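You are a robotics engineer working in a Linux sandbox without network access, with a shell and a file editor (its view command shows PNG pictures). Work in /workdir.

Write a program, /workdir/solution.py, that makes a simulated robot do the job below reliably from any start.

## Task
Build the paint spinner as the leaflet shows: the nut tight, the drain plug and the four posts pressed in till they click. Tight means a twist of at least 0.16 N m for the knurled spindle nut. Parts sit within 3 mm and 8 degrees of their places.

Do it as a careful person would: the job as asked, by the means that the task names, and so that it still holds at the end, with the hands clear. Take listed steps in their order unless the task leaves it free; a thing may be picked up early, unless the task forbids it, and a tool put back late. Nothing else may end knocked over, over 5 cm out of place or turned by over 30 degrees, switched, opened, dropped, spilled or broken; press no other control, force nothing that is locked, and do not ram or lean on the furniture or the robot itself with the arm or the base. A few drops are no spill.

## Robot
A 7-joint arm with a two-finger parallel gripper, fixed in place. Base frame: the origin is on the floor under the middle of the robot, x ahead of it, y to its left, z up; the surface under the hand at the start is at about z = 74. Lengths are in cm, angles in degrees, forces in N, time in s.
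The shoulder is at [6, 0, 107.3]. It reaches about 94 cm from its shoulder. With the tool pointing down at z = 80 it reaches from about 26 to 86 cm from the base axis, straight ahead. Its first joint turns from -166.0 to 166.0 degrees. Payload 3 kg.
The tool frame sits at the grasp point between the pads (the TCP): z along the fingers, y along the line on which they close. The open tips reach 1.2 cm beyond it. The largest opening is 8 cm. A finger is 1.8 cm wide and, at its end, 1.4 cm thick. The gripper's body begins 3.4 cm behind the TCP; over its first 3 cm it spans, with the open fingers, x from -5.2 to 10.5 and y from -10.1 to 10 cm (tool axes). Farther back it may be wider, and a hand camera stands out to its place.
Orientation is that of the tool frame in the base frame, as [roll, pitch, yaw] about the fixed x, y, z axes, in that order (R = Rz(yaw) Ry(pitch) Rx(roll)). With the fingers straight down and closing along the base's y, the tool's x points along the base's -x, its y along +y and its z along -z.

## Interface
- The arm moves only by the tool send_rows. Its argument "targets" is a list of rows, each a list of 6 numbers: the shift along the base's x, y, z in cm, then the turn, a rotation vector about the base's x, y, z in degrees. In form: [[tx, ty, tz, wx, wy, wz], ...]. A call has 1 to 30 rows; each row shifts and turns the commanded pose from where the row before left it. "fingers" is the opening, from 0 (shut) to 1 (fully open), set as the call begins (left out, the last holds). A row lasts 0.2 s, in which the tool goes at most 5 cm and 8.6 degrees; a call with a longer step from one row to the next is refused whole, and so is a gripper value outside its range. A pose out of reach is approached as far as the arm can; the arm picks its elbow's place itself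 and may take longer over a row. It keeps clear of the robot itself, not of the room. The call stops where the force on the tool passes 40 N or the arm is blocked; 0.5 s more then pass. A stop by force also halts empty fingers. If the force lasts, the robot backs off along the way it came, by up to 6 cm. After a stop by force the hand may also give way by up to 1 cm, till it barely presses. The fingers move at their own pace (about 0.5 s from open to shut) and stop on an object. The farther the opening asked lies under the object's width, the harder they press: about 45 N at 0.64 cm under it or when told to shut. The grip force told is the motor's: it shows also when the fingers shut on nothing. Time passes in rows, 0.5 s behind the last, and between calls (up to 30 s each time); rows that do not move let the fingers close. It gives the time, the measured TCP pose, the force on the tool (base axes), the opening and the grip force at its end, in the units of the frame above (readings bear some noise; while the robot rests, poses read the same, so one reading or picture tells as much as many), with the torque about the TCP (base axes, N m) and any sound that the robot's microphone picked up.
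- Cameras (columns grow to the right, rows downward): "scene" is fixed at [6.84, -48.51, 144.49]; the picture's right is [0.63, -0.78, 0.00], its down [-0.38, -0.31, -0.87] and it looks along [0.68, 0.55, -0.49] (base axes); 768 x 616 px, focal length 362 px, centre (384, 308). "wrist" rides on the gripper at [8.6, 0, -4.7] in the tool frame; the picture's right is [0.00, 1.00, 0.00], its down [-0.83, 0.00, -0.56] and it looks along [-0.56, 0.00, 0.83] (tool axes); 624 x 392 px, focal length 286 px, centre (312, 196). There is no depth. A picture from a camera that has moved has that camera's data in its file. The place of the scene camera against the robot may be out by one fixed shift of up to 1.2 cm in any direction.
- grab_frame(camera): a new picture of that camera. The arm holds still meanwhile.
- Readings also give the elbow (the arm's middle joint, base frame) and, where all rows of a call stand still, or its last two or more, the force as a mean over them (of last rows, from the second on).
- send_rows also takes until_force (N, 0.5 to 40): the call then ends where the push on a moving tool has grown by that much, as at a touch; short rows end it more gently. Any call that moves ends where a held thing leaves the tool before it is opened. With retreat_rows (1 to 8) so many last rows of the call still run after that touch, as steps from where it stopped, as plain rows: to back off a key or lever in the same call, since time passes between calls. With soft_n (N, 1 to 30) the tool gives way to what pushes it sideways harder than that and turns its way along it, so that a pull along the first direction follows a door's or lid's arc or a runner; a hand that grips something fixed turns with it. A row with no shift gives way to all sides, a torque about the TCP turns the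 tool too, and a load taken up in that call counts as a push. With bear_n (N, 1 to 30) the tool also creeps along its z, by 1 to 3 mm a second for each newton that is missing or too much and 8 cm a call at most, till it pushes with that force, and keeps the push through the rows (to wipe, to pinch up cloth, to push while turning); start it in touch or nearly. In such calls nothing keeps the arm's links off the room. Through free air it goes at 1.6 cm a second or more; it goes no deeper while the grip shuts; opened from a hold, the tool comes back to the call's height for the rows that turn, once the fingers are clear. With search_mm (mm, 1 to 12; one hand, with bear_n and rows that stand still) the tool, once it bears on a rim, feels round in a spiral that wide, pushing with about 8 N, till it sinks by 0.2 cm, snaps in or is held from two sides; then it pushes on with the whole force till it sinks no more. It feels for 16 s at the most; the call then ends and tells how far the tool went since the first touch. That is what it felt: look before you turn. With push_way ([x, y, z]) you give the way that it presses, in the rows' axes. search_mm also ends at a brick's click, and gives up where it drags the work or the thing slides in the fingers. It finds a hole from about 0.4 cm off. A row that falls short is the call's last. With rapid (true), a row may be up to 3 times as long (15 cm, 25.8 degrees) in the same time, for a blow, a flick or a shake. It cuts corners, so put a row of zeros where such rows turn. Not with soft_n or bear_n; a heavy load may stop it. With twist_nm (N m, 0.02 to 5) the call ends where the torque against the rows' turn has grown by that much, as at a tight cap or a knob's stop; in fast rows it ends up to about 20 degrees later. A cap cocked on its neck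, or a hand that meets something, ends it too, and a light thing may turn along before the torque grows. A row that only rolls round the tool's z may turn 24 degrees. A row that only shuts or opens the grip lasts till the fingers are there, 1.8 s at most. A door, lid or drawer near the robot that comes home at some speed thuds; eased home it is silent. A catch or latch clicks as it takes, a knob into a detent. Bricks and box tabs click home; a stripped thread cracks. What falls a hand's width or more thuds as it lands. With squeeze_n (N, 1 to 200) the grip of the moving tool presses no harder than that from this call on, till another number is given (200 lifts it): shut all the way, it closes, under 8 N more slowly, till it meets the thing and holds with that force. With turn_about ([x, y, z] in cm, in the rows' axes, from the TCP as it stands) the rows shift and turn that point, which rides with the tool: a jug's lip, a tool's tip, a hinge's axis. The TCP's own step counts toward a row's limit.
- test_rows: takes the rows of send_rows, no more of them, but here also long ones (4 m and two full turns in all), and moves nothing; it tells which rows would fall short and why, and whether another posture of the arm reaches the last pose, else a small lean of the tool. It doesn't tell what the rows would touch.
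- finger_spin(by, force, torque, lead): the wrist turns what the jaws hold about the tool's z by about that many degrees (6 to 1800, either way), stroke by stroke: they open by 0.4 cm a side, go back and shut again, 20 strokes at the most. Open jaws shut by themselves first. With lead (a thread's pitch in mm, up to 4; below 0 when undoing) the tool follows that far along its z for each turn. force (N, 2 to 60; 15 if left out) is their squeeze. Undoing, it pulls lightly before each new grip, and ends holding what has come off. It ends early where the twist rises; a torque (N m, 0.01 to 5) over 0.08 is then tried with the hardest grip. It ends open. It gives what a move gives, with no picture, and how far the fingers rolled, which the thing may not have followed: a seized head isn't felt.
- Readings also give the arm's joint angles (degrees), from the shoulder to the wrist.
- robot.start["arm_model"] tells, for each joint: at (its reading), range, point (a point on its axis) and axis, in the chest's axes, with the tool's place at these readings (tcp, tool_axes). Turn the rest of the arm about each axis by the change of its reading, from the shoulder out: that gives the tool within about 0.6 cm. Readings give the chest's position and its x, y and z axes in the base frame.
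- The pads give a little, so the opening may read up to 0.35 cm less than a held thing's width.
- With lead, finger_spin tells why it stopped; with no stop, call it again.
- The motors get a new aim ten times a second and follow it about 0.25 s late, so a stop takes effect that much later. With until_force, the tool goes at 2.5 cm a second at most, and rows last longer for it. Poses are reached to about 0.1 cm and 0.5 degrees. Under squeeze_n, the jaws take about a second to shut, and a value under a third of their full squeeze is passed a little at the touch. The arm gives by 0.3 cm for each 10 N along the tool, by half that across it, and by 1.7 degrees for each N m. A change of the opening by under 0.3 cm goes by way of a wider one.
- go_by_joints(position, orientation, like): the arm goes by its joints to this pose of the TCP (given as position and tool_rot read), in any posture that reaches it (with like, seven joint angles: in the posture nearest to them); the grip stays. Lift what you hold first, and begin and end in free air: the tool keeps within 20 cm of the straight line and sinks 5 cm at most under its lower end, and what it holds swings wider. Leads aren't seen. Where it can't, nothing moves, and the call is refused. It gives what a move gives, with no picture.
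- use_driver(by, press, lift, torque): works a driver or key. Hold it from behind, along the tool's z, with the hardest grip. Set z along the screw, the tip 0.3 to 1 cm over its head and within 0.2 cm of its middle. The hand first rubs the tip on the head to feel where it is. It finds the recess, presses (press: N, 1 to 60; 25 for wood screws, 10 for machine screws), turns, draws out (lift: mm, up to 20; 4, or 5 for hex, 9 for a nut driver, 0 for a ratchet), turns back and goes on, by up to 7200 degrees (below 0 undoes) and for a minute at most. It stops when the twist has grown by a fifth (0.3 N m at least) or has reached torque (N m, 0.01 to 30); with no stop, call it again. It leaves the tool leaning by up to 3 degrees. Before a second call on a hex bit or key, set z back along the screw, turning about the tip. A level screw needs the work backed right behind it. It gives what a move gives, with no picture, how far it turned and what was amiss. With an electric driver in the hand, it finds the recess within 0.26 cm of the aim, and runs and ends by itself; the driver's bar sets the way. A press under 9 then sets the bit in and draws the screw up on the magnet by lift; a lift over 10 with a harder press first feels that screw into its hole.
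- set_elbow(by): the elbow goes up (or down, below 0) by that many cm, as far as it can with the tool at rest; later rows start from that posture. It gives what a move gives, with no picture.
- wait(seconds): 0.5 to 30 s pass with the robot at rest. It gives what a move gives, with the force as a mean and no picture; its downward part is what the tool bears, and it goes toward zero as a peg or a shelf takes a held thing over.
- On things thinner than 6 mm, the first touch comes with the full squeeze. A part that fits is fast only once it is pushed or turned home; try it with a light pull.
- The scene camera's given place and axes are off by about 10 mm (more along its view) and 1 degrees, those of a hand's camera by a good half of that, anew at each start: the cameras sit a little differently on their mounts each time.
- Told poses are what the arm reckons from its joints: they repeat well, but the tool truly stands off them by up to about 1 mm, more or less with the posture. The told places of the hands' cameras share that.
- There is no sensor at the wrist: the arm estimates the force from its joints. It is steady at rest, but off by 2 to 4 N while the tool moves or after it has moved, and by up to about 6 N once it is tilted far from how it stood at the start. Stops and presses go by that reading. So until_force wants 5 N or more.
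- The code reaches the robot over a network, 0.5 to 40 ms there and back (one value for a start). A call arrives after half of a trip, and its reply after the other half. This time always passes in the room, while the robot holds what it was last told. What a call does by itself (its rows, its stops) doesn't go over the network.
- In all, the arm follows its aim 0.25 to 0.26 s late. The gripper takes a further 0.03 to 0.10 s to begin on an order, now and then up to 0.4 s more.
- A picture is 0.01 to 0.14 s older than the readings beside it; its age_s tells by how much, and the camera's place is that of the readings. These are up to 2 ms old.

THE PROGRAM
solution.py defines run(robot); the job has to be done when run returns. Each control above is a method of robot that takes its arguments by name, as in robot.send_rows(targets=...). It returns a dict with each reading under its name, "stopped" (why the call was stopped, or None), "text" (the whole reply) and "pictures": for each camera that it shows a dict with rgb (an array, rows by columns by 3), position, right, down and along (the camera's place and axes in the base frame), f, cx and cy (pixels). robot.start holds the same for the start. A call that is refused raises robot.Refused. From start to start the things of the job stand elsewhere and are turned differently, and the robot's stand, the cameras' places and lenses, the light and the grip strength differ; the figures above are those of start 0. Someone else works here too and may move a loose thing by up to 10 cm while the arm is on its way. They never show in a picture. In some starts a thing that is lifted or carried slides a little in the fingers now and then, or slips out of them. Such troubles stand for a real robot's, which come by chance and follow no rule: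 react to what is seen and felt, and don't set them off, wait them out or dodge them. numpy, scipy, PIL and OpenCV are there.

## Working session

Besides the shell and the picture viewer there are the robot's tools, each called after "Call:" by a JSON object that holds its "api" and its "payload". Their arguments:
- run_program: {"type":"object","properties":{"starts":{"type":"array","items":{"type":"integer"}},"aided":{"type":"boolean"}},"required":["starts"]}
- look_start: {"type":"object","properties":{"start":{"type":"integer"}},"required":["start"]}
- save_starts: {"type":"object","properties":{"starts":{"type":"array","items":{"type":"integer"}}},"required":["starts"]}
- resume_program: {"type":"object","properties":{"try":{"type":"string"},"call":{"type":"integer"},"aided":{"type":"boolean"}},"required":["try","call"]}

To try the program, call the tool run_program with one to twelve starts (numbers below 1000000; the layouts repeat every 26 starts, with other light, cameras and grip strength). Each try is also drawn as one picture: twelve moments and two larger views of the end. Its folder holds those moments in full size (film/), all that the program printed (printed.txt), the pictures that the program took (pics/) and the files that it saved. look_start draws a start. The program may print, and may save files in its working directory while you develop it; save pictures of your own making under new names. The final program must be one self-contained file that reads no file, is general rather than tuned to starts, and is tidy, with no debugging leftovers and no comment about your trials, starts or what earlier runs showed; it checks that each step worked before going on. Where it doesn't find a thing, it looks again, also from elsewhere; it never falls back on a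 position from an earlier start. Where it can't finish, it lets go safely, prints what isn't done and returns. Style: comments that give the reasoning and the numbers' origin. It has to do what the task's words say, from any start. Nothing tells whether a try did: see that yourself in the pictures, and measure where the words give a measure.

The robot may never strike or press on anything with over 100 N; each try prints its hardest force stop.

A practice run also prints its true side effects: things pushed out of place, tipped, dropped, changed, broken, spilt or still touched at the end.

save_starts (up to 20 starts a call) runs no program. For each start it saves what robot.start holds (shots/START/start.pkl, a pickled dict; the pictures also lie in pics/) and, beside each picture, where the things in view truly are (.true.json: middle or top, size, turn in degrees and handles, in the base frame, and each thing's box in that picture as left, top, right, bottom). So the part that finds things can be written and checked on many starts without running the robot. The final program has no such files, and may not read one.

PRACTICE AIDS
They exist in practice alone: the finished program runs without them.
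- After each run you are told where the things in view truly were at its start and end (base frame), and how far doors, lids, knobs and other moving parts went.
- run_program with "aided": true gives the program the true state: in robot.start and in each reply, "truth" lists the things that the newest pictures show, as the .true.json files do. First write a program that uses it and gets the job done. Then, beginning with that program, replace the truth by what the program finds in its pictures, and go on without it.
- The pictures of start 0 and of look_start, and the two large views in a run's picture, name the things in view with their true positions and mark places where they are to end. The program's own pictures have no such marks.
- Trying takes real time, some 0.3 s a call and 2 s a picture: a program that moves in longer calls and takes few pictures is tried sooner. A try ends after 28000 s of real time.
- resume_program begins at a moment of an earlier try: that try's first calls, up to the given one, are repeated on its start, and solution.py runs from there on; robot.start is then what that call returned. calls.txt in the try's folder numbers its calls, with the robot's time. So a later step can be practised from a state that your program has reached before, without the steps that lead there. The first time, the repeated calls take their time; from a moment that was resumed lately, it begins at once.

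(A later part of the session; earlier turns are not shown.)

Call:
{"api": "resume_program", "payload": {"try": "068_start310", "call": 929, "aided": true}}

```text
start 310: the program ran to its end; ended at 2100 s after 112 calls; force stops 0; side effects: none; picture: runs/074_start310/film.png
truly, at the start (base frame, cm): splash bowl middle [56.4, 59.6, 76.5], turned 120.0 degrees; spacer sleeve middle [82.2, -10.3, 74.7], turned 91.0 degrees; ball bearing middle [44.8, 0.2, 74.5], turned -149.0 degrees; paint shield middle [53.8, -10.8, 74.6], turned 157.0 degrees; spinner hub middle [71.9, -3.1, 75.6], turned -103.0 degrees; wide washer middle [74.4, -12.2, 74.1], turned -109.0 degrees; red spinner arm middle [69.2, 10.2, 75.8], turned 3.0 degrees; yellow spinner arm middle [69.5, 4.1, 75.8], turned -8.0 degrees; drain plug middle [53.4, 10.6, 75.3], turned -143.0 degrees; red canvas post middle [46.8, 27.0, 76.0], turned 128.0 degrees; red canvas post middle [52.4, 27.0, 76.0], turned -16.0 degrees; yellow canvas post middle [43.1, 27.3, 75.6], turned -83.0 degrees; yellow canvas post middle [81.3, 11.9, 75.6], turned 67.0 degrees; knurled spindle nut middle [82.7, -2.2, 74.7], turned -53.0 degrees
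truly, at the end (base frame, cm): splash bowl middle [69.0, 33.1, 78.5], turned -92.0 degrees; paint shield middle [69.0, 33.0, 83.3], turned -173.0 degrees; spinner hub middle [69.0, 32.9, 85.6], turned 179.0 degrees; red spinner arm middle [90.4, 3.2, 74.4], turned 8.0 degrees; yellow spinner arm middle [61.0, -8.0, 74.4], turned 14.0 degrees; red canvas post middle [42.6, 37.9, 76.0], turned -172.0 degrees; red canvas post middle [49.8, 51.0, 76.0], turned 55.0 degrees; yellow canvas post middle [43.1, 27.3, 75.6], turned -83.0 degrees; yellow canvas post middle [103.6, 2.9, 74.8], turned 161.0 degrees; knurled spindle nut middle [42.7, 46.1, 74.7], turned 107.0 degrees; cast spinner foot middle [69.0, 33.0, 81.4], turned -90.0 degrees; leaflet middle [97.0, 44.8, 87.3], turned -80.0 degrees
```

```bash
cd /workdir && sed 's/ \+/ /g' runs/074*/out.txt | cut -c1-140 | tail -n +9 | grep -v "shift\|nudge\|confirm" | head -50
```

```text
 34 inspected yellow post true [103.6, 2.9, 74.8] err [ 0.05 -0.12 0.03] tilt 90/90
 34 rake yellow post
 42 inspected red arm true [85.9, -12.6, 74.4] err [-0.03 0.01 -0.02] tilt 0/0 yaw 0
 49 inspected yellow arm true [61.0, -8.0, 74.4] err [-0. -0.07 0.02] tilt 180/180 yaw -0
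 49 pick red arm cost 13.4 lean 40/40 play 1.8 at [ 78.33 -12.63 75.66]
 65 !!! Setback: the hand did not get through (it fell short). 
 65 set_down
 67 !!! Setback: the hand did not get through (it fell short). 
 67 set_down
 68 !!! Setback: the hand did not get through (it fell short). 
 68 set_down
 69 !!! Setback: the hand did not get through (it fell short). 
 69 set_down
 70 !!! Setback: the hand did not get through (it fell short). 
 70 set_down
 71 !!! Setback: the hand did not get through (it fell short). 
 71 set_down
 72 !!! Setback: the hand did not get through (it fell short). 
 72 set_down
 73 !!! Setback: the hand did not get through (it fell short). 
 73 set_down
 74 !!! Setback: the hand did not get through (it fell short). 
 74 set_down
 75 !!! Setback: the hand did not get through (it fell short). 
 75 set_down
 76 !!! Setback: the hand did not get through (it fell short). 
 76 set_down
 77 !!! Setback: the hand did not get through (it fell short). 
 77 set_down
 78 !!! Setback: the hand did not get through (it fell short). 
 78 set_down
 79 !!! Setback: the hand did not get through (it fell short). 
 79 set_down
 80 !!! Setback: the hand did not get through (it fell short). 
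 80 set_down
 81 !!! Setback: the hand did not get through (it fell short). 
 81 set_down
 82 !!! Setback: the hand did not get through (it fell short). 
 82 set_down
 83 !!! Setback: the hand did not get through (it fell short). 
 83 set_down
 84 !!! Setback: the hand did not get through (it fell short). 
 84 set_down
 85 !!! Setback: the hand did not get through (it fell short). 
 85 set_down
 86 !!! Setback: the hand did not get through (it fell short). 
 86 set_down
 87 !!! Setback: the hand did not get through (it fell short). 
 87 set_down
 88 !!! Setback: the hand did not get through (it fell short). 
```

```bash
cd /workdir && ls && md5sum tmp/final_068.py solution.py && wc -l src/*.py && diff -ru tmp/src_067 src | head -300
```

```text
io.txt
out.txt
pics
runs
shots
solution.py
src
start0
tmp
a41442c1ba5dbe567a857afa03013b4d  tmp/final_068.py
2af1e1758fc348f6aadd541eaa74c924  solution.py
   131 src/a_head.py
   170 src/b_shape.py
    97 src/c_parts.py
   269 src/d_fit.py
   164 src/e_find.py
   198 src/f_motion.py
   223 src/g_plan.py
   294 src/h_bench.py
   709 src/i_job.py
  2255 total
diff -ru tmp/src_067/i_job.py src/i_job.py
--- tmp/src_067/i_job.py	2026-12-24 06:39:42.535809826 +0000
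+++ src/i_job.py	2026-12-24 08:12:15.277154718 +0000
@@ -102,6 +102,14 @@
         """Gives, for a grip, the targets on a free spot of the table."""
         return functools.partial(resting, part.kind, self.free_spot(part))
 
+    def move_aside(self, part):
+        """Takes the part to a free spot. Tells whether there was a grip for that."""
+        how = plan(part, self.put_aside(part), self.obstacles(part))
+        if how.tool:
+            self.pick(part, how)
+            self.set_down()
+        return bool(how.tool)
+
     def strokes(self, part):
         """Yields a cost, a tool pose and a way for each stroke that would slide the part somewhere.
 
@@ -151,33 +159,43 @@
         return bool(tool)
 
     def rake_strokes(self, part):
-        """Yields a cost and a pose for each way in which an arm can slant down to the table behind the part."""
-        for aside, slant in itertools.product((0, 15, -15, 30, -30), (35, 25, 18)):
-            frame = upright(np.where(Z > 0, TABLE, part.centre), bearing_of(part.centre) + aside)
+        """Yields a cost and a pose for each way in which an arm can slant down behind the part.
+
+        With its end on the table it draws most surely; at the part's half height it reaches farthest.
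+        """
+        for aside, slant, height in itertools.product((0, 15, -15, 30, -30), (35, 25, 18), (TABLE, part.centre[2])):
+            frame = upright(part.centre, bearing_of(part.centre) + aside).at_height(height)
             room = self.clearance(part, frame.out(-np.outer(range(3, RAKE_STROKE), X))).min(initial=4)
             x, _, z = frame.into(part.pose.out(part.shape.skin)).T
             end = Pose(X * (max(x + z / np.tan(np.radians(slant))) + 0.7), turn(Y * slant))
             for pose in alike("red arm", frame @ end @ Pose(-X * ARM_END)):
-                yield 8 - room - slant / 10 + abs(aside) / 20, pose
+                for face in (pose, pose @ SHAPES["red arm"].flip):
+                    yield 8 - room - slant / 10 + abs(aside) / 20 + 2 * (height > TABLE), face
 
     def rake(self, part):
         """Draws a part from beyond reach with the end of a loose arm. Tells whether there was a way to."""
-        strokes = list(self.rake_strokes(part))
-        # The hand has to lean so far that the pads cover only a third as much of the arm as usual.
-        plans = [(plan(bar, lambda _: strokes, self.obstacles(bar), cover=1 / 3), bar)
-                 for bar in without(self.loose, part) if "arm" in bar.kind]
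+        strokes, plans = list(self.rake_strokes(part)), []
+        for bar in without(self.missing + self.loose, part):
+            if "arm" in bar.kind:
+                self.inspect(bar)
+                # The hand has to lean so far that the pads cover only a third as much of the arm as usual.
+                plans.append((plan(bar, lambda _: strokes, self.obstacles(bar), cover=1 / 3), bar))
         how, bar = min(plans, key=lambda option: option[0].cost, default=(NO_PLAN, None))
-        if how.tool:
-            target = best_target(how.grip, how.width, strokes, self.obstacles(bar))[1]
-            tool, way = target @ how.grip, RAKE_STROKE * unit((target.p - part.centre) * LEVEL)
-            self.pick(bar, how)
-            self.travel(tool.shifted(Z * 6))
-            self.check_move(self.arm.approach(tool, 0.3))
-            self.arm.feel(tool.shifted(way), 0.3, 12)
-            part.pose = part.pose.shifted(way)
-            self.set_down()
-            self.find_again(part)
-        return bool(how.tool)
+        if not how.tool:
+            if bar:  # laid elsewhere, it may allow that grip the next time
+                self.shunned.append(bar.centre)
+                self.move_aside(bar)
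+            return False
+        target = best_target(how.grip, how.width, strokes, self.obstacles(bar))[1]
+        tool, way = target @ how.grip, RAKE_STROKE * unit((target.p - part.centre) * LEVEL)
+        self.pick(bar, how)
+        self.travel(tool.shifted(Z * 6))
+        self.check_move(self.arm.approach(tool, 0.3))
+        self.arm.feel(tool.shifted(way), 0.3, 12)
+        part.pose = part.pose.shifted(way)
+        self.set_down()
+        self.find_again(part)
+        return True
 
     def hindrance(self, part, neighbours):
         """The neighbour that is most in the way, if the part could be taken but for its neighbours."""
@@ -192,12 +210,7 @@
     def shift(self, part, waiting=()):
         """Moves a part to where it is easy to take, or else whatever loose part is in its way."""
         # A leaning washer is apt to twist out of the fingers.
-        if part.kind == "washer" and not part.is_level and self.nudge(part):
-            return
-        how = plan(part, self.put_aside(part), self.obstacles(part))
-        if how.tool:
-            self.pick(part, how)
-            self.set_down()
+        if part.kind == "washer" and not part.is_level and self.nudge(part) or self.move_aside(part):
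             return
         gaps = {other: Obstacles([other], self.arm.lens).gap(part.shape, part.pose)
                 for other in without(self.loose, part, *waiting) if len(waiting) < 2}
```

```bash
cd /workdir; ls runs | tail -20
```

```text
067_start241
068_start300
068_start301
068_start302
068_start303
068_start304
068_start305
068_start306
068_start307
068_start308
068_start309
068_start310
068_start311
069_start303
069_start310
070_start303
071_start310
072_start310
073_start310
074_start310
```

```bash
cd /workdir && cp tmp/final_068.py solution.py && ls runs/074_start310 && grep -n "" runs/074_start310/io.txt | sed -n 58,80p | cut -c1-700
```

```text
calls.txt
film
film.png
io.txt
out.txt
pics
printed.txt
rec.pkl
solution.py
table.pkl
58:79 send_r {'targets': ([0.37, -3.72, 5.9, 39.58, 13.45, -52.95], 10)} -> 2063.8 [83.08, 2.15, 84.6] [-178.2, -34.6, 6.8] F [-4.8, 1.9, 1.0] T [-0.15, -0.19, -0.35] w 2.75 25.3 j [40, 61, -47, 88, 91, 30, 119]  
59:80 send_r {'targets': ([0.37, -3.72, 5.9, 39.58, 13.45, -52.95], 10)} -> 2064.8 [83.08, 2.15, 84.6] [-178.2, -34.6, 6.8] F [-4.7, 1.9, 1.1] T [-0.16, -0.2, -0.29] w 2.75 24.8 j [40, 61, -47, 88, 91, 30, 119]  
60:81 send_r {'targets': ([0.37, -3.72, 5.9, 39.58, 13.45, -52.95], 10)} -> 2065.9 [83.08, 2.15, 84.6] [-178.2, -34.6, 6.8] F [-4.6, 1.8, 1.1] T [-0.14, -0.18, -0.33] w 2.75 25.4 j [40, 61, -47, 88, 91, 30, 119]  
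61:82 send_r {'targets': ([0.37, -3.72, 5.9, 39.58, 13.45, -52.95], 10)} -> 2066.8 [83.08, 2.15, 84.6] [-178.2, -34.6, 6.8] F [-4.6, 1.7, 0.8] T [-0.14, -0.22, -0.36] w 2.75 25.4 j [40, 61, -47, 88, 91, 30, 119]  
62:83 send_r {'targets': ([0.37, -3.72, 5.9, 39.58, 13.45, -52.95], 10)} -> 2067.8 [83.08, 2.15, 84.6] [-178.2, -34.6, 6.8] F [-4.9, 1.7, 1.2] T [-0.14, -0.19, -0.35] w 2.75 24.7 j [40, 61, -47, 88, 91, 30, 119]  
63:84 send_r {'targets': ([0.37, -3.72, 5.9, 39.58, 13.45, -52.95], 10)} -> 2068.8 [83.08, 2.15, 84.6] [-178.2, -34.6, 6.8] F [-5.1, 1.6, 0.9] T [-0.09, -0.27, -0.38] w 2.75 24.6 j [40, 61, -47, 88, 91, 30, 119]  
64:85 send_r {'targets': ([0.37, -3.72, 5.9, 39.58, 13.45, -52.95], 10)} -> 2069.8 [83.08, 2.15, 84.6] [-178.2, -34.6, 6.8] F [-5.0, 1.6, 1.0] T [-0.1, -0.33, -0.32] w 2.75 25.0 j [40, 61, -47, 88, 91, 30, 119]  
65:86 send_r {'targets': ([0.37, -3.72, 5.9, 39.58, 13.45, -52.95], 10)} -> 2070.8 [83.08, 2.15, 84.6] [-178.2, -34.6, 6.8] F [-5.0, 1.6, 0.8] T [-0.05, -0.34, -0.35] w 2.75 25.4 j [40, 61, -47, 88, 91, 30, 119]  
66:87 send_r {'targets': ([0.37, -3.72, 5.9, 39.58, 13.45, -52.95], 10)} -> 2071.8 [83.08, 2.15, 84.6] [-178.2, -34.6, 6.8] F [-5.0, 1.7, 1.0] T [-0.06, -0.28, -0.38] w 2.75 25.6 j [40, 61, -47, 88, 91, 30, 119]  
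67:88 send_r {'targets': ([0.37, -3.72, 5.9, 39.58, 13.45, -52.95], 10)} -> 2072.8 [83.08, 2.15, 84.6] [-178.2, -34.6, 6.8] F [-5.1, 1.8, 1.0] T [-0.05, -0.27, -0.39] w 2.75 25.1 j [40, 61, -47, 88, 91, 30, 119]  
68:89 send_r {'targets': ([0.37, -3.72, 5.9, 39.58, 13.45, -52.95], 10)} -> 2073.8 [83.08, 2.15, 84.6] [-178.2, -34.6, 6.8] F [-5.0, 1.9, 0.9] T [-0.08, -0.3, -0.41] w 2.75 25.8 j [40, 61, -47, 88, 91, 30, 119]  
69:90 send_r {'targets': ([0.37, -3.72, 5.9, 39.58, 13.45, -52.95], 10)} -> 2074.8 [83.08, 2.15, 84.6] [-178.2, -34.6, 6.8] F [-5.0, 1.8, 1.0] T [-0.1, -0.26, -0.43] w 2.75 25.1 j [40, 61, -47, 88, 91, 30, 119]  
70:91 send_r {'targets': ([0.37, -3.72, 5.9, 39.58, 13.45, -52.95], 10)} -> 2075.8 [83.08, 2.15, 84.6] [-178.2, -34.6, 6.8] F [-5.2, 2.0, 0.9] T [-0.11, -0.23, -0.42] w 2.75 24.9 j [40, 61, -47, 88, 91, 30, 119]  
71:92 send_r {'targets': ([0.37, -3.72, 5.9, 39.58, 13.45, -52.95], 10)} -> 2076.8 [83.08, 2.15, 84.6] [-178.2, -34.6, 6.8] F [-5.2, 1.8, 0.9] T [-0.14, -0.19, -0.38] w 2.75 24.8 j [40, 61, -47, 88, 91, 30, 119]  
72:93 send_r {'targets': ([0.37, -3.72, 5.9, 39.58, 13.45, -52.95], 10)} -> 2077.8 [83.08, 2.15, 84.6] [-178.2, -34.6, 6.8] F [-5.0, 1.5, 0.7] T [-0.08, -0.21, -0.38] w 2.75 25.4 j [40, 61, -47, 88, 91, 30, 119]  
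73:94 send_r {'targets': ([0.37, -3.72, 5.9, 39.58, 13.45, -52.95], 10)} -> 2078.7 [83.08, 2.15, 84.6] [-178.2, -34.6, 6.8] F [-5.0, 1.7, 0.6] T [-0.13, -0.23, -0.4] w 2.75 24.7 j [40, 61, -47, 88, 91, 30, 119]  
74:95 send_r {'targets': ([0.37, -3.72, 5.9, 39.58, 13.45, -52.95], 10)} -> 2079.8 [83.08, 2.15, 84.6] [-178.2, -34.6, 6.8] F [-5.1, 1.7, 0.6] T [-0.19, -0.26, -0.35] w 2.75 25.2 j [40, 61, -47, 88, 91, 30, 119]  
75:96 send_r {'targets': ([0.37, -3.72, 5.9, 39.58, 13.45, -52.95], 10)} -> 2080.8 [83.08, 2.15, 84.6] [-178.2, -34.6, 6.8] F [-4.9, 1.8, 0.3] T [-0.14, -0.29, -0.31] w 2.75 25.1 j [40, 61, -47, 88, 91, 30, 119]  
76:97 send_r {'targets': ([0.37, -3.72, 5.9, 39.58, 13.45, -52.95], 10)} -> 2081.8 [83.08, 2.15, 84.6] [-178.2, -34.6, 6.8] F [-4.9, 1.8, 0.6] T [-0.13, -0.3, -0.32] w 2.75 24.9 j [40, 61, -47, 88, 91, 30, 119]  
77:98 send_r {'targets': ([0.0, 0.0, -7.29, 0.0, 0.0, 0.0], 25), 'until_force': 6} -> 2087.3 [83.11, 2.15, 77.36] [-178.2, -34.7, 6.9] F [-3.1, 0.8, -0.3] T [-0.17, -0.23, -0.21] w 2.75 25.0 j [36, 68, -42, 83, 97, 27, 114]  
78:99 send_r {'targets': ([0.0, 0.0, 0.0, 0.0, 0.0, 0.0], 2), 'fingers': 0.45625} -> 2088.5 [83.1, 2.14, 77.34] [-178.2, -34.7, 6.9] F [-3.4, 0.9, 0.1] T [-0.22, -0.33, -0.15] w 3.63 0.0 j [36, 68, -42, 83, 97, 27, 114]  
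79:100 send_r {'targets': ([0.0, 0.0, 9.19, 0.0, 0.0, 0.0], 4)} -> 2089.9 [83.07, 2.21, 85.23] [-178.2, -34.7, 6.8] F [-2.9, -1.5, 0.4] T [0.09, -0.13, -0.09] w 3.63 0.1 j [41, 61, -48, 89, 91, 31, 119]  
80:101 send_r {'targets': ([0.0, 0.0, 1.56, 0.0, 0.0, 0.0], 1)} -> 2090.6 [83.11, 2.28, 85.77] [-178.0, -35.2, 7.2] F [-2.4, -0.3, 0.5] T [0.06, 0.01, -0.18] w 3.63 0.0 j [41, 60, -48, 89, 91, 31, 118]  
```

```bash
cd /workdir && cat src/a_head.py src/f_motion.py
```

```text
"""Builds the paint spinner of the leaflet with a 7-joint arm and its hand camera.

Order (the leaflet's): bowl, drain plug, sleeve, bearing, shield, hub, red arm, yellow arm
across it, washer, nut, and each post into the arm of its own colour.

Things are found by colour, then measured by laying the edges of their known shapes on the
edges in the pictures. The same fit tells how a part sits in the fingers and whether it has
come to sit at its place. Grips are chosen by trying a model of the hand among the things found.

From the bottom up: Shape and Thing describe the parts; View, fit and Scan read the pictures; Arm
and plan move the hand; Bench knows the table, Hands handles parts, and Builder takes the steps.

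Lengths are in cm, angles in degrees, forces in N.
"""
import collections
import contextlib
import copy
import functools
import itertools
import operator

import cv2
import numpy as np
from scipy import ndimage
from scipy.spatial import cKDTree
from scipy.spatial.transform import Rotation
from scipy.stats import qmc

X, Y, Z = np.eye(3)
LEVEL = X + Y  # as a factor, it takes the height out of a vector
first = operator.itemgetter(0)


# ---------------------------------------------------------------- geometry

def turn(vector):
    """The matrix of a rotation vector."""
    return cv2.Rodrigues(np.radians(np.asarray(vector, float)))[0]


def turn_of(matrix):
    return Rotation.from_matrix(matrix).as_rotvec(degrees=True)


def length(v):
    return np.linalg.norm(v, axis=-1)


def unit(v):
    v = np.asarray(v, float)
    return v / np.maximum(length(v), 1e-9)[..., None]


def heading(v):
    return np.degrees(np.arctan2(v[1], v[0]))


def toward(angle):
    return turn(Z * angle)[:, 0]


def wrap(angle, period=360):
    return (angle + period / 2) % period - period / 2


def angle_between(a, b):
    return np.degrees(np.arctan2(length(np.cross(a, b)), np.dot(a, b)))


def swing(a, b):
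    """The smallest rotation that takes direction a to direction b."""
    axis = np.cross(a, b)
    if length(axis) < 1e-9:
        axis = np.cross(a, X if abs(a[0]) < 0.9 else Y)
    return turn(unit(axis) * angle_between(a, b))


class Pose:
    """A frame: its origin p, and its axes as the columns of R."""

    def __init__(self, p=(0, 0, 0), R=np.eye(3)):
        self.p, self.R = np.array(p, float), np.array(R, float)

    def __matmul__(self, other):
        return Pose(self.out(other.p), self.R @ other.R)

    def out(self, points):
        return np.asarray(points) @ self.R.T + self.p

    def into(self, points):
        return (np.asarray(points) - self.p) @ self.R

    def inverse(self):
        return Pose(-self.p @ self.R, self.R.T)

    def shifted(self, by):
        return Pose(self.p + by, self.R)

    def at_height(self, z):
        return Pose([*self.p[:2], z], self.R)

    @property
    def axis(self):
        return self.R[:, 2]

    @property
    def tilt(self):
        return angle_between(self.axis, Z)

    @property
    def yaw(self):
        return heading(self.R[:, 0])


def ring(radius, count):
    angles = np.linspace(0, 2 * np.pi, count, endpoint=False)
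    return np.c_[np.cos(angles), np.sin(angles), np.zeros(count)] * radius


def lattice(*axes):
    return np.stack(np.meshgrid(*axes, indexing="ij"), -1)


def without(things, *left_out):
    return [thing for thing in things if thing not in left_out]


def upright(p, yaw=0.0):
    return Pose(p, turn(Z * yaw))


# ---------------------------------------------------------------- the arm

# From the arm model: the shoulder, the two links, and the wrist's place behind and beside the TCP.
SHOULDER = np.array([6.0, 0.0, 107.3])
UPPER_ARM, UPPER_ARM_BEND, FOREARM, FOREARM_BEND = 32.66, 14.6, 39.28, 12.1
WRIST_BACK, WRIST_SIDE = 20.7, 8.8
# Its joints' ranges, less a margin, and less the stretched elbow and twisted wrist where rows go astray.
JOINT_RANGES = np.array([(-160, -97, -160, 33, -110, -24, -198), (160, 97, 160, 168, 110, 170, 108)])
EASY_RANGE = 80  # how far from the shoulder the fingers still come straight down on the table
WRIST_GIVE = 1.7  # degrees for each N m
FINGERS_DOWN = np.diag([-1.0, 1.0, -1.0])
FULL_OPENING = 8.0
STILL = [0.0] * 6
SQUEEZE = 27  # ample for the heaviest part, and within any gripper's strength
TIP = 1.17  # how far the fingertips reach beyond the TCP, as felt on the table


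def hand_turn(yaw, lean=0.0):
    """Fingers down, the camera looking toward yaw, the tips then swung that way by lean."""
    return turn(Z * yaw) @ turn(-Y * lean) @ FINGERS_DOWN


def bearing_of(point):
    return heading(np.asarray(point)[:2] - SHOULDER[:2])


def range_of(point):
    return length(np.asarray(point)[..., :2] - SHOULDER[:2])


def around(bearing, distance, z):
    return np.r_[SHOULDER[:2], z] + toward(bearing) * distance


Posture = collections.namedtuple("Posture", "joints wrist forearm")


@functools.lru_cache(maxsize=4)
def posture(tool):
    """The arm with its elbow up: its joint angles (the fourth 0 beyond reach) and two links' frames."""
    knuckle = tool.p - WRIST_BACK * tool.axis - SHOULDER
    outward = swing(-Z, tool.axis) @ toward(heading(knuckle))
    angles = np.radians(np.arange(-100, 101, 2))
    side = np.outer(np.cos(angles), outward) + np.outer(np.sin(angles), np.cross(tool.axis, outward))
    wrist = knuckle - WRIST_SIDE * side
    span = length(wrist)
    rise = np.arcsin(wrist[:, 2] / span)
    corner = [np.arccos(np.clip((a * a + span ** 2 - b * b) / (2 * a * span), -1, 1))
              for a, b in ((UPPER_ARM, FOREARM), (FOREARM, UPPER_ARM))]
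    upper = rise + corner[0] + np.radians(UPPER_ARM_BEND)
    lower = rise - corner[1] - np.radians(FOREARM_BEND)
    level = unit(wrist * LEVEL)
    forearm = level * np.cos(lower)[:, None] + np.outer(np.sin(lower), Z)
    # The sixth joint's axis has to be square to the forearm.
    hinge = np.cross(tool.axis, side)
    k = np.argmin(abs(np.sum(hinge * forearm, 1)) + 0.03 * abs(angles))
    across = np.cross(level[k], Z)
    joints = np.degrees([
        np.arctan2(level[k, 1], level[k, 0]), np.pi / 2 - upper[k], 0,
        (upper[k] - lower[k]) * (span[k] < UPPER_ARM + FOREARM - 0.25),
        np.arctan2(np.cross(across, hinge[k]) @ forearm[k], across @ hinge[k]),
        np.arctan2(forearm[k] @ side[k], forearm[k] @ tool.axis),
        np.arctan2(side[k] @ tool.R[:, 1], -side[k] @ tool.R[:, 0])])
    joints[6] = wrap(joints[6] + 45) - 45
    frames = [np.c_[np.cross(hinge[k], z), hinge[k], z] for z in (tool.axis, forearm[k])]
    return Posture(joints, *(Pose(SHOULDER + wrist[k], R) for R in frames))


def strain(tool):
    """0 for a pose in easy reach, growing toward the joints' ends, and endless beyond them."""
    j = posture(tool).joints
    spare = np.r_[j - JOINT_RANGES[0], JOINT_RANGES[1] - j]
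    return np.inf if spare.min() < 0 else np.sum(np.maximum(1 - spare / 20, 0))


def to_polar(tool):
    """Bearing, range, height, lean (2) and roll: the values in which ways are drawn straight.

    That keeps a way within reach, and the roll on the side that the last joint allows.
    """
    bearing = bearing_of(tool.p)
    local = turn(-Z * bearing) @ tool.R
    lean = swing(-Z, local[:, 2])
    roll = heading(-(lean.T @ local)[:, 0])
    seventh = posture(tool).joints[6]
    return np.r_[bearing, range_of(tool.p), tool.p[2], turn_of(lean)[:2], wrap(roll + seventh) - seventh]


def from_polar(v):
    return Pose(around(*v[:3]), turn(Z * v[0]) @ turn([v[3], v[4], 0]) @ hand_turn(v[5]))


def sweep(start, goal, step):
    """The poses of a way round the robot, no more than a row apart."""
    a, b = to_polar(start), to_polar(goal)
    d = b - a
    distance = length(np.array([np.radians(d[0]) * max(a[1], b[1]), d[1], d[2]]))
    n = int(max(distance / step, (abs(d[0] + d[5]) + length(d[3:5])) / 7.5)) + 1
    return [from_polar(a + d * (k + 1) / n) for k in range(n)]


def rows_between(a, b, step=4.9):
    """Equal rows from one pose to another, just within a row's limits of 5 cm and 8.6 degrees."""
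    change = np.r_[b.p - a.p, turn_of(b.R @ a.R.T)]
    n = int(max(length(change[:3]) / step, length(change[3:]) / 8.5)) + 1
    return [(change / n).tolist()] * n


def viewpoint(point, yaw, lean, distance):
    """The tool pose that has the point in the middle of the picture, at that distance."""
    R = hand_turn(yaw, lean)
    return Pose(point - R @ MOUNT.out(Z * distance), R)


class Setback(Exception):
    """A step has not worked, and may be tried again."""


class Arm:
    """The robot's controls, with the latest readings and the pose that was last commanded."""

    def __init__(self, robot):
        self.robot, self.lens, self.clicked = robot, Lens(), False
        self.note(robot.start)
        self.aim = self.pose

    def note(self, reply):
        self.reply = reply
        self.pose = Pose(reply["position"],
                         Rotation.from_euler("xyz", reply["tool_rot"], degrees=True).as_matrix())
        self.opening = reply["grip_width"]
        self.stopped = reply["stopped"] or ""
        self.clicked |= "snap" in str(reply.get("heard", ""))

    def send(self, rows, goal, **options):
        """Runs the rows that lead to the goal; tells whether the tool got there."""
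        for k in range(0, len(rows), 30):
            self.note(self.robot.send_rows(targets=rows[k:k + 30], **options))
            if self.stopped:
                break
        arrived = not self.stopped and self.near(goal, 0.8, 2.5)
        self.aim = goal if arrived else self.pose
        return arrived

    def near(self, goal, distance, angle):
        return length(goal.p - self.pose.p) < distance and length(turn_of(goal.R @ self.pose.R.T)) < angle

    def follow(self, poses, step=4.9, **options):
        rows = [row for a, b in zip([self.aim] + poses, poses) for row in rows_between(a, b, step)]
        return self.send(rows, poses[-1], **options)

    def settle(self, goal, within=(0.06, 0.06, 0.12)):
        """Makes up for what the joints' friction leaves short of a nearby goal.

        Each move scatters by about 0.035 cm of itself, so only a part of the error is taken off.
        """
        for _ in range(5):
            if np.any(abs(goal.p - self.pose.p) > within):
                self.send([[*map(float, 0.6 * (goal.p - self.pose.p)), 0.0, 0.0, 0.0]], goal)
        self.aim = goal

    def feel(self, goal, step, force=6):
        """Goes to the goal unless it meets something; 6 N is just over the force's error."""
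        return self.follow([goal], step, until_force=force)

    def approach(self, goal, step):
        """Feels along a way that ought to be free. The force's error can feign a touch, so it tries twice."""
        return self.feel(goal, step) or self.feel(goal, step, 9)

    def press(self, force, search):
        """Bears down, and feels round for a way in if the part sits on a rim."""
        self.send([STILL] * 3, self.aim, bear_n=force, search_mm=search, push_way=[0, 0, -1])
        self.aim = self.pose

    def square_up(self, limit):
        """Rows let the elbow drift sideways, which would end at a joint's limit: bring it back up."""
        if abs(self.reply["joint angles"][2]) > limit:
            angles = Rotation.from_matrix(self.aim.R).as_euler("xyz", degrees=True)
            with contextlib.suppress(self.robot.Refused):
                self.note(self.robot.go_by_joints(position=self.aim.p.tolist(), orientation=angles.tolist(),
                                                  like=posture(self.aim).joints.tolist()))

    def spin(self, angle, torque, lead):
        self.note(self.robot.finger_spin(by=angle, force=SQUEEZE, torque=torque, lead=lead))
        self.aim = self.pose

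    def open(self, width):
        self.send([STILL] * 2, self.aim, fingers=float(min(width / FULL_OPENING, 1)))

    def shut(self):
        """Softly at first, so that a part lines itself up with the pads."""
        for squeeze in (6, SQUEEZE):
            self.send([STILL] * 6, self.aim, fingers=0.0, squeeze_n=squeeze)

    def look(self):
        return View(self.robot.grab_frame(camera="wrist")["pictures"]["wrist"], self.lens, self.opening)
```

```bash
cd /workdir && grep -n "" runs/074_start310/io.txt | sed -n 36,58p | cut -c1-330; cat runs/074_start310/out.txt | tail -30
```

```text
36:57 send_r {'targets': ([0.0, 0.0, 0.0, 0.0, 0.0, 0.0], 2), 'fingers': 0.5750000000000003} -> 2031.8 [78.3, -12.61, 82.69] [179.8, -39.9, 0.6] F [-4.0, 0.0, -0.6] T [0.33, -0.31, -0.18] w 4.6 0.0 j [-5, 46, 2, 94, 90, 2, 86]  
37:58 send_r {'targets': ([0.0, 0.0, -6.4, 0.0, 0.0, 0.0], 13), 'until_force': 6} -> 2035.0 [78.37, -12.67, 76.3] [179.8, -39.9, 0.6] F [-3.6, 0.4, 0.0] T [0.1, -0.44, -0.03] w 4.6 0.0 j [-6, 55, 2, 85, 104, 2, 70]  
38:59 send_r {'targets': ([0.0, 0.0, -0.6, 0.0, 0.0, 0.0], 5), 'until_force': 6} -> 2036.5 [78.29, -12.61, 75.65] [179.8, -39.9, 0.6] F [-3.5, 0.3, 0.3] T [-0.14, -0.42, -0.08] w 4.6 0.1 j [-6, 56, 2, 85, 106, 2, 69]  
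39:60 send_r {'targets': ([0.0, 0.0, 0.0, 0.0, 0.0, 0.0], 6), 'fingers': 0.0, 'squeeze_n': 6} -> 2039.6 [78.28, -12.62, 75.67] [179.9, -39.9, 0.5] F [-3.6, 0.6, 0.4] T [-0.16, -0.34, -0.24] w 2.77 6.4 j [-6, 56, 2, 85, 106, 2, 69]  
40:61 send_r {'targets': ([0.0, 0.0, 0.0, 0.0, 0.0, 0.0], 6), 'fingers': 0.0, 'squeeze_n': 27} -> 2041.3 [78.28, -12.62, 75.67] [179.8, -39.9, 0.5] F [-3.7, 0.4, 0.2] T [-0.21, -0.29, -0.33] w 2.75 24.8 j [-6, 56, 2, 85, 106, 2, 69]  
41:62 send_r {'targets': ([0.0, 0.0, 2.0, 0.0, 0.0, 0.0], 7), 'until_force': 15} -> 2043.3 [78.31, -12.61, 77.74] [179.9, -39.8, 0.5] F [-4.5, -0.2, -0.7] T [-0.05, -0.44, -0.39] w 2.75 24.8 j [-6, 53, 3, 87, 101, 1, 74]  
42:63 send_r {'targets': ([0.0, 0.0, 3.84, 0.0, 0.0, 0.0], 4)} -> 2044.7 [78.32, -12.67, 81.52] [179.8, -39.8, 0.6] F [-4.5, -1.0, -0.1] T [0.08, -0.1, -0.33] w 2.75 25.0 j [-6, 48, 3, 92, 91, 1, 84]  
43:64 send_r {'targets': ([2.43, 14.76, 1.0, -0.1, 2.06, 10.51], 10)} -> 2048.0 [80.76, 2.02, 82.53] [-179.8, -37.9, 10.8] F [-3.4, 0.9, -0.3] T [-0.04, -0.15, -0.24] w 2.75 24.9 j [9, 48, -2, 93, 74, 3, 104]  
44:65 send_r {'targets': ([10.92, 0.31, 4.0, -2.01, 15.89, -9.03], 8)} -> 2049.2 [83.17, 2.15, 84.29] [-179.2, -34.3, 8.4] F [-4.8, 0.5, 0.7] T [-0.04, -0.41, -0.26] w 2.75 25.0 j [33, 56, -36, 88, 82, 24, 119]  
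45:66 send_r {'targets': ([0.0, 0.0, 0.21, 0.0, 0.0, 0.0], 1)} -> 2050.3 [83.17, 2.13, 84.47] [-179.2, -34.3, 8.4] F [-5.0, 0.3, 1.1] T [-0.18, -0.36, -0.35] w 2.75 25.0 j [34, 56, -37, 88, 81, 24, 119]  
46:67 send_r {'targets': ([0.35, -3.72, 6.0, 39.5, 13.31, -53.38], 10)} -> 2051.8 [83.08, 2.18, 84.55] [-178.7, -34.5, 7.6] F [-4.8, 0.0, 1.2] T [-0.07, -0.43, -0.2] w 2.75 25.1 j [41, 62, -48, 88, 91, 31, 119]  
47:68 send_r {'targets': ([0.37, -3.73, 5.95, 39.58, 13.4, -53.14], 10)} -> 2052.8 [83.08, 2.17, 84.55] [-178.7, -34.5, 7.6] F [-4.8, 0.0, 1.0] T [-0.04, -0.41, -0.27] w 2.75 25.3 j [41, 62, -48, 88, 91, 31, 119]  
48:69 send_r {'targets': ([0.37, -3.73, 5.95, 39.58, 13.4, -53.14], 10)} -> 2053.8 [83.1, 2.18, 84.63] [-178.2, -34.7, 7.4] F [-5.1, 1.2, 1.9] T [0.04, -0.28, -0.46] w 2.75 25.0 j [39, 60, -46, 88, 90, 30, 118]  
49:70 send_r {'targets': ([0.37, -3.73, 5.87, 39.6, 13.81, -52.99], 10)} -> 2054.8 [83.07, 2.13, 84.58] [-178.2, -34.6, 6.8] F [-5.0, 2.2, 0.9] T [-0.22, -0.18, -0.4] w 2.75 25.1 j [40, 61, -47, 88, 91, 30, 119]  
50:71 send_r {'targets': ([0.37, -3.72, 5.92, 39.58, 13.45, -52.95], 10)} -> 2055.8 [83.08, 2.15, 84.6] [-178.2, -34.6, 6.8] F [-5.1, 2.2, 0.8] T [-0.25, -0.24, -0.44] w 2.75 25.6 j [40, 61, -47, 88, 91, 30, 119]  
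51:72 send_r {'targets': ([0.37, -3.72, 5.9, 39.58, 13.45, -52.95], 10)} -> 2056.8 [83.08, 2.15, 84.6] [-178.2, -34.6, 6.8] F [-5.0, 2.0, 0.8] T [-0.18, -0.18, -0.43] w 2.75 25.2 j [40, 61, -47, 88, 91, 30, 119]  
52:73 send_r {'targets': ([0.37, -3.72, 5.9, 39.58, 13.45, -52.95], 10)} -> 2057.9 [83.08, 2.15, 84.6] [-178.2, -34.6, 6.8] F [-5.1, 2.1, 1.0] T [-0.2, -0.14, -0.47] w 2.75 25.4 j [40, 61, -47, 88, 91, 30, 119]  
53:74 send_r {'targets': ([0.37, -3.72, 5.9, 39.58, 13.45, -52.95], 10)} -> 2058.9 [83.08, 2.15, 84.6] [-178.2, -34.6, 6.8] F [-4.8, 2.4, 1.2] T [-0.21, -0.13, -0.47] w 2.75 25.2 j [40, 61, -47, 88, 91, 30, 119]  
54:75 send_r {'targets': ([0.37, -3.72, 5.9, 39.58, 13.45, -52.95], 10)} -> 2059.9 [83.08, 2.15, 84.6] [-178.2, -34.6, 6.8] F [-4.8, 2.0, 1.0] T [-0.16, -0.16, -0.39] w 2.75 25.0 j [40, 61, -47, 88, 91, 30, 119]  
55:76 send_r {'targets': ([0.37, -3.72, 5.9, 39.58, 13.45, -52.95], 10)} -> 2060.9 [83.08, 2.15, 84.6] [-178.2, -34.6, 6.8] F [-4.8, 1.9, 0.9] T [-0.18, -0.16, -0.39] w 2.75 25.4 j [40, 61, -47, 88, 91, 30, 119]  
56:77 send_r {'targets': ([0.37, -3.72, 5.9, 39.58, 13.45, -52.95], 10)} -> 2061.9 [83.08, 2.15, 84.6] [-178.2, -34.6, 6.8] F [-4.7, 2.2, 1.0] T [-0.24, -0.17, -0.38] w 2.75 25.1 j [40, 61, -47, 88, 91, 30, 119]  
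57:78 send_r {'targets': ([0.37, -3.72, 5.9, 39.58, 13.45, -52.95], 10)} -> 2062.8 [83.08, 2.15, 84.6] [-178.2, -34.6, 6.8] F [-4.6, 2.0, 1.0] T [-0.17, -0.14, -0.37] w 2.75 25.1 j [40, 61, -47, 88, 91, 30, 119]  
58:79 send_r {'targets': ([0.37, -3.72, 5.9, 39.58, 13.45, -52.95], 10)} -> 2063.8 [83.08, 2.15, 84.6] [-178.2, -34.6, 6.8] F [-4.8, 1.9, 1.0] T [-0.15, -0.19, -0.35] w 2.75 25.3 j [40, 61, -47, 88, 91, 30, 119]  
  87 set_down
  88 !!! Setback: the hand did not get through (it fell short). 
  88 set_down
  89 !!! Setback: the hand did not get through (it fell short). 
  89 set_down
  90 !!! Setback: the hand did not get through (it fell short). 
  90 set_down
  91 !!! Setback: the hand did not get through (it fell short). 
  91 set_down
  92 !!! Setback: the hand did not get through (it fell short). 
  92 set_down
  93 !!! Setback: the hand did not get through (it fell short). 
  93 set_down
  94 !!! Setback: the hand did not get through (it fell short). 
  94 set_down
  95 !!! Setback: the hand did not get through (it fell short). 
  95 set_down
  96 !!! Setback: the hand did not get through (it fell short). 
  96 set_down
  97 !!! Setback: the hand did not get through (it fell short). 
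 100 !!! Setback: the hand did not get through (it fell short). 
 101 !!! Setback: the hand did not get through (it fell short). 
 102 !!! Setback: the hand did not get through (it fell short). 
 104 !!! Setback: the hand did not get through (it fell short). 
 106 !!! Setback: the hand did not get through (it fell short). 
 108 !!! Setback: the hand did not get through (it fell short). 
 110 !!! Setback: the hand did not get through (it fell short). 
 112 !!! Setback: the hand did not get through (it fell short). 
 112 !!! Not done: red arm not in place, yellow arm not in place, washer not in place, nut not in place, red post not in place, red post not in place, yellow post not in place, yellow post not in place, nut not tight. 
 112 END clock 2099.7 cpu 35 pictures 21
```

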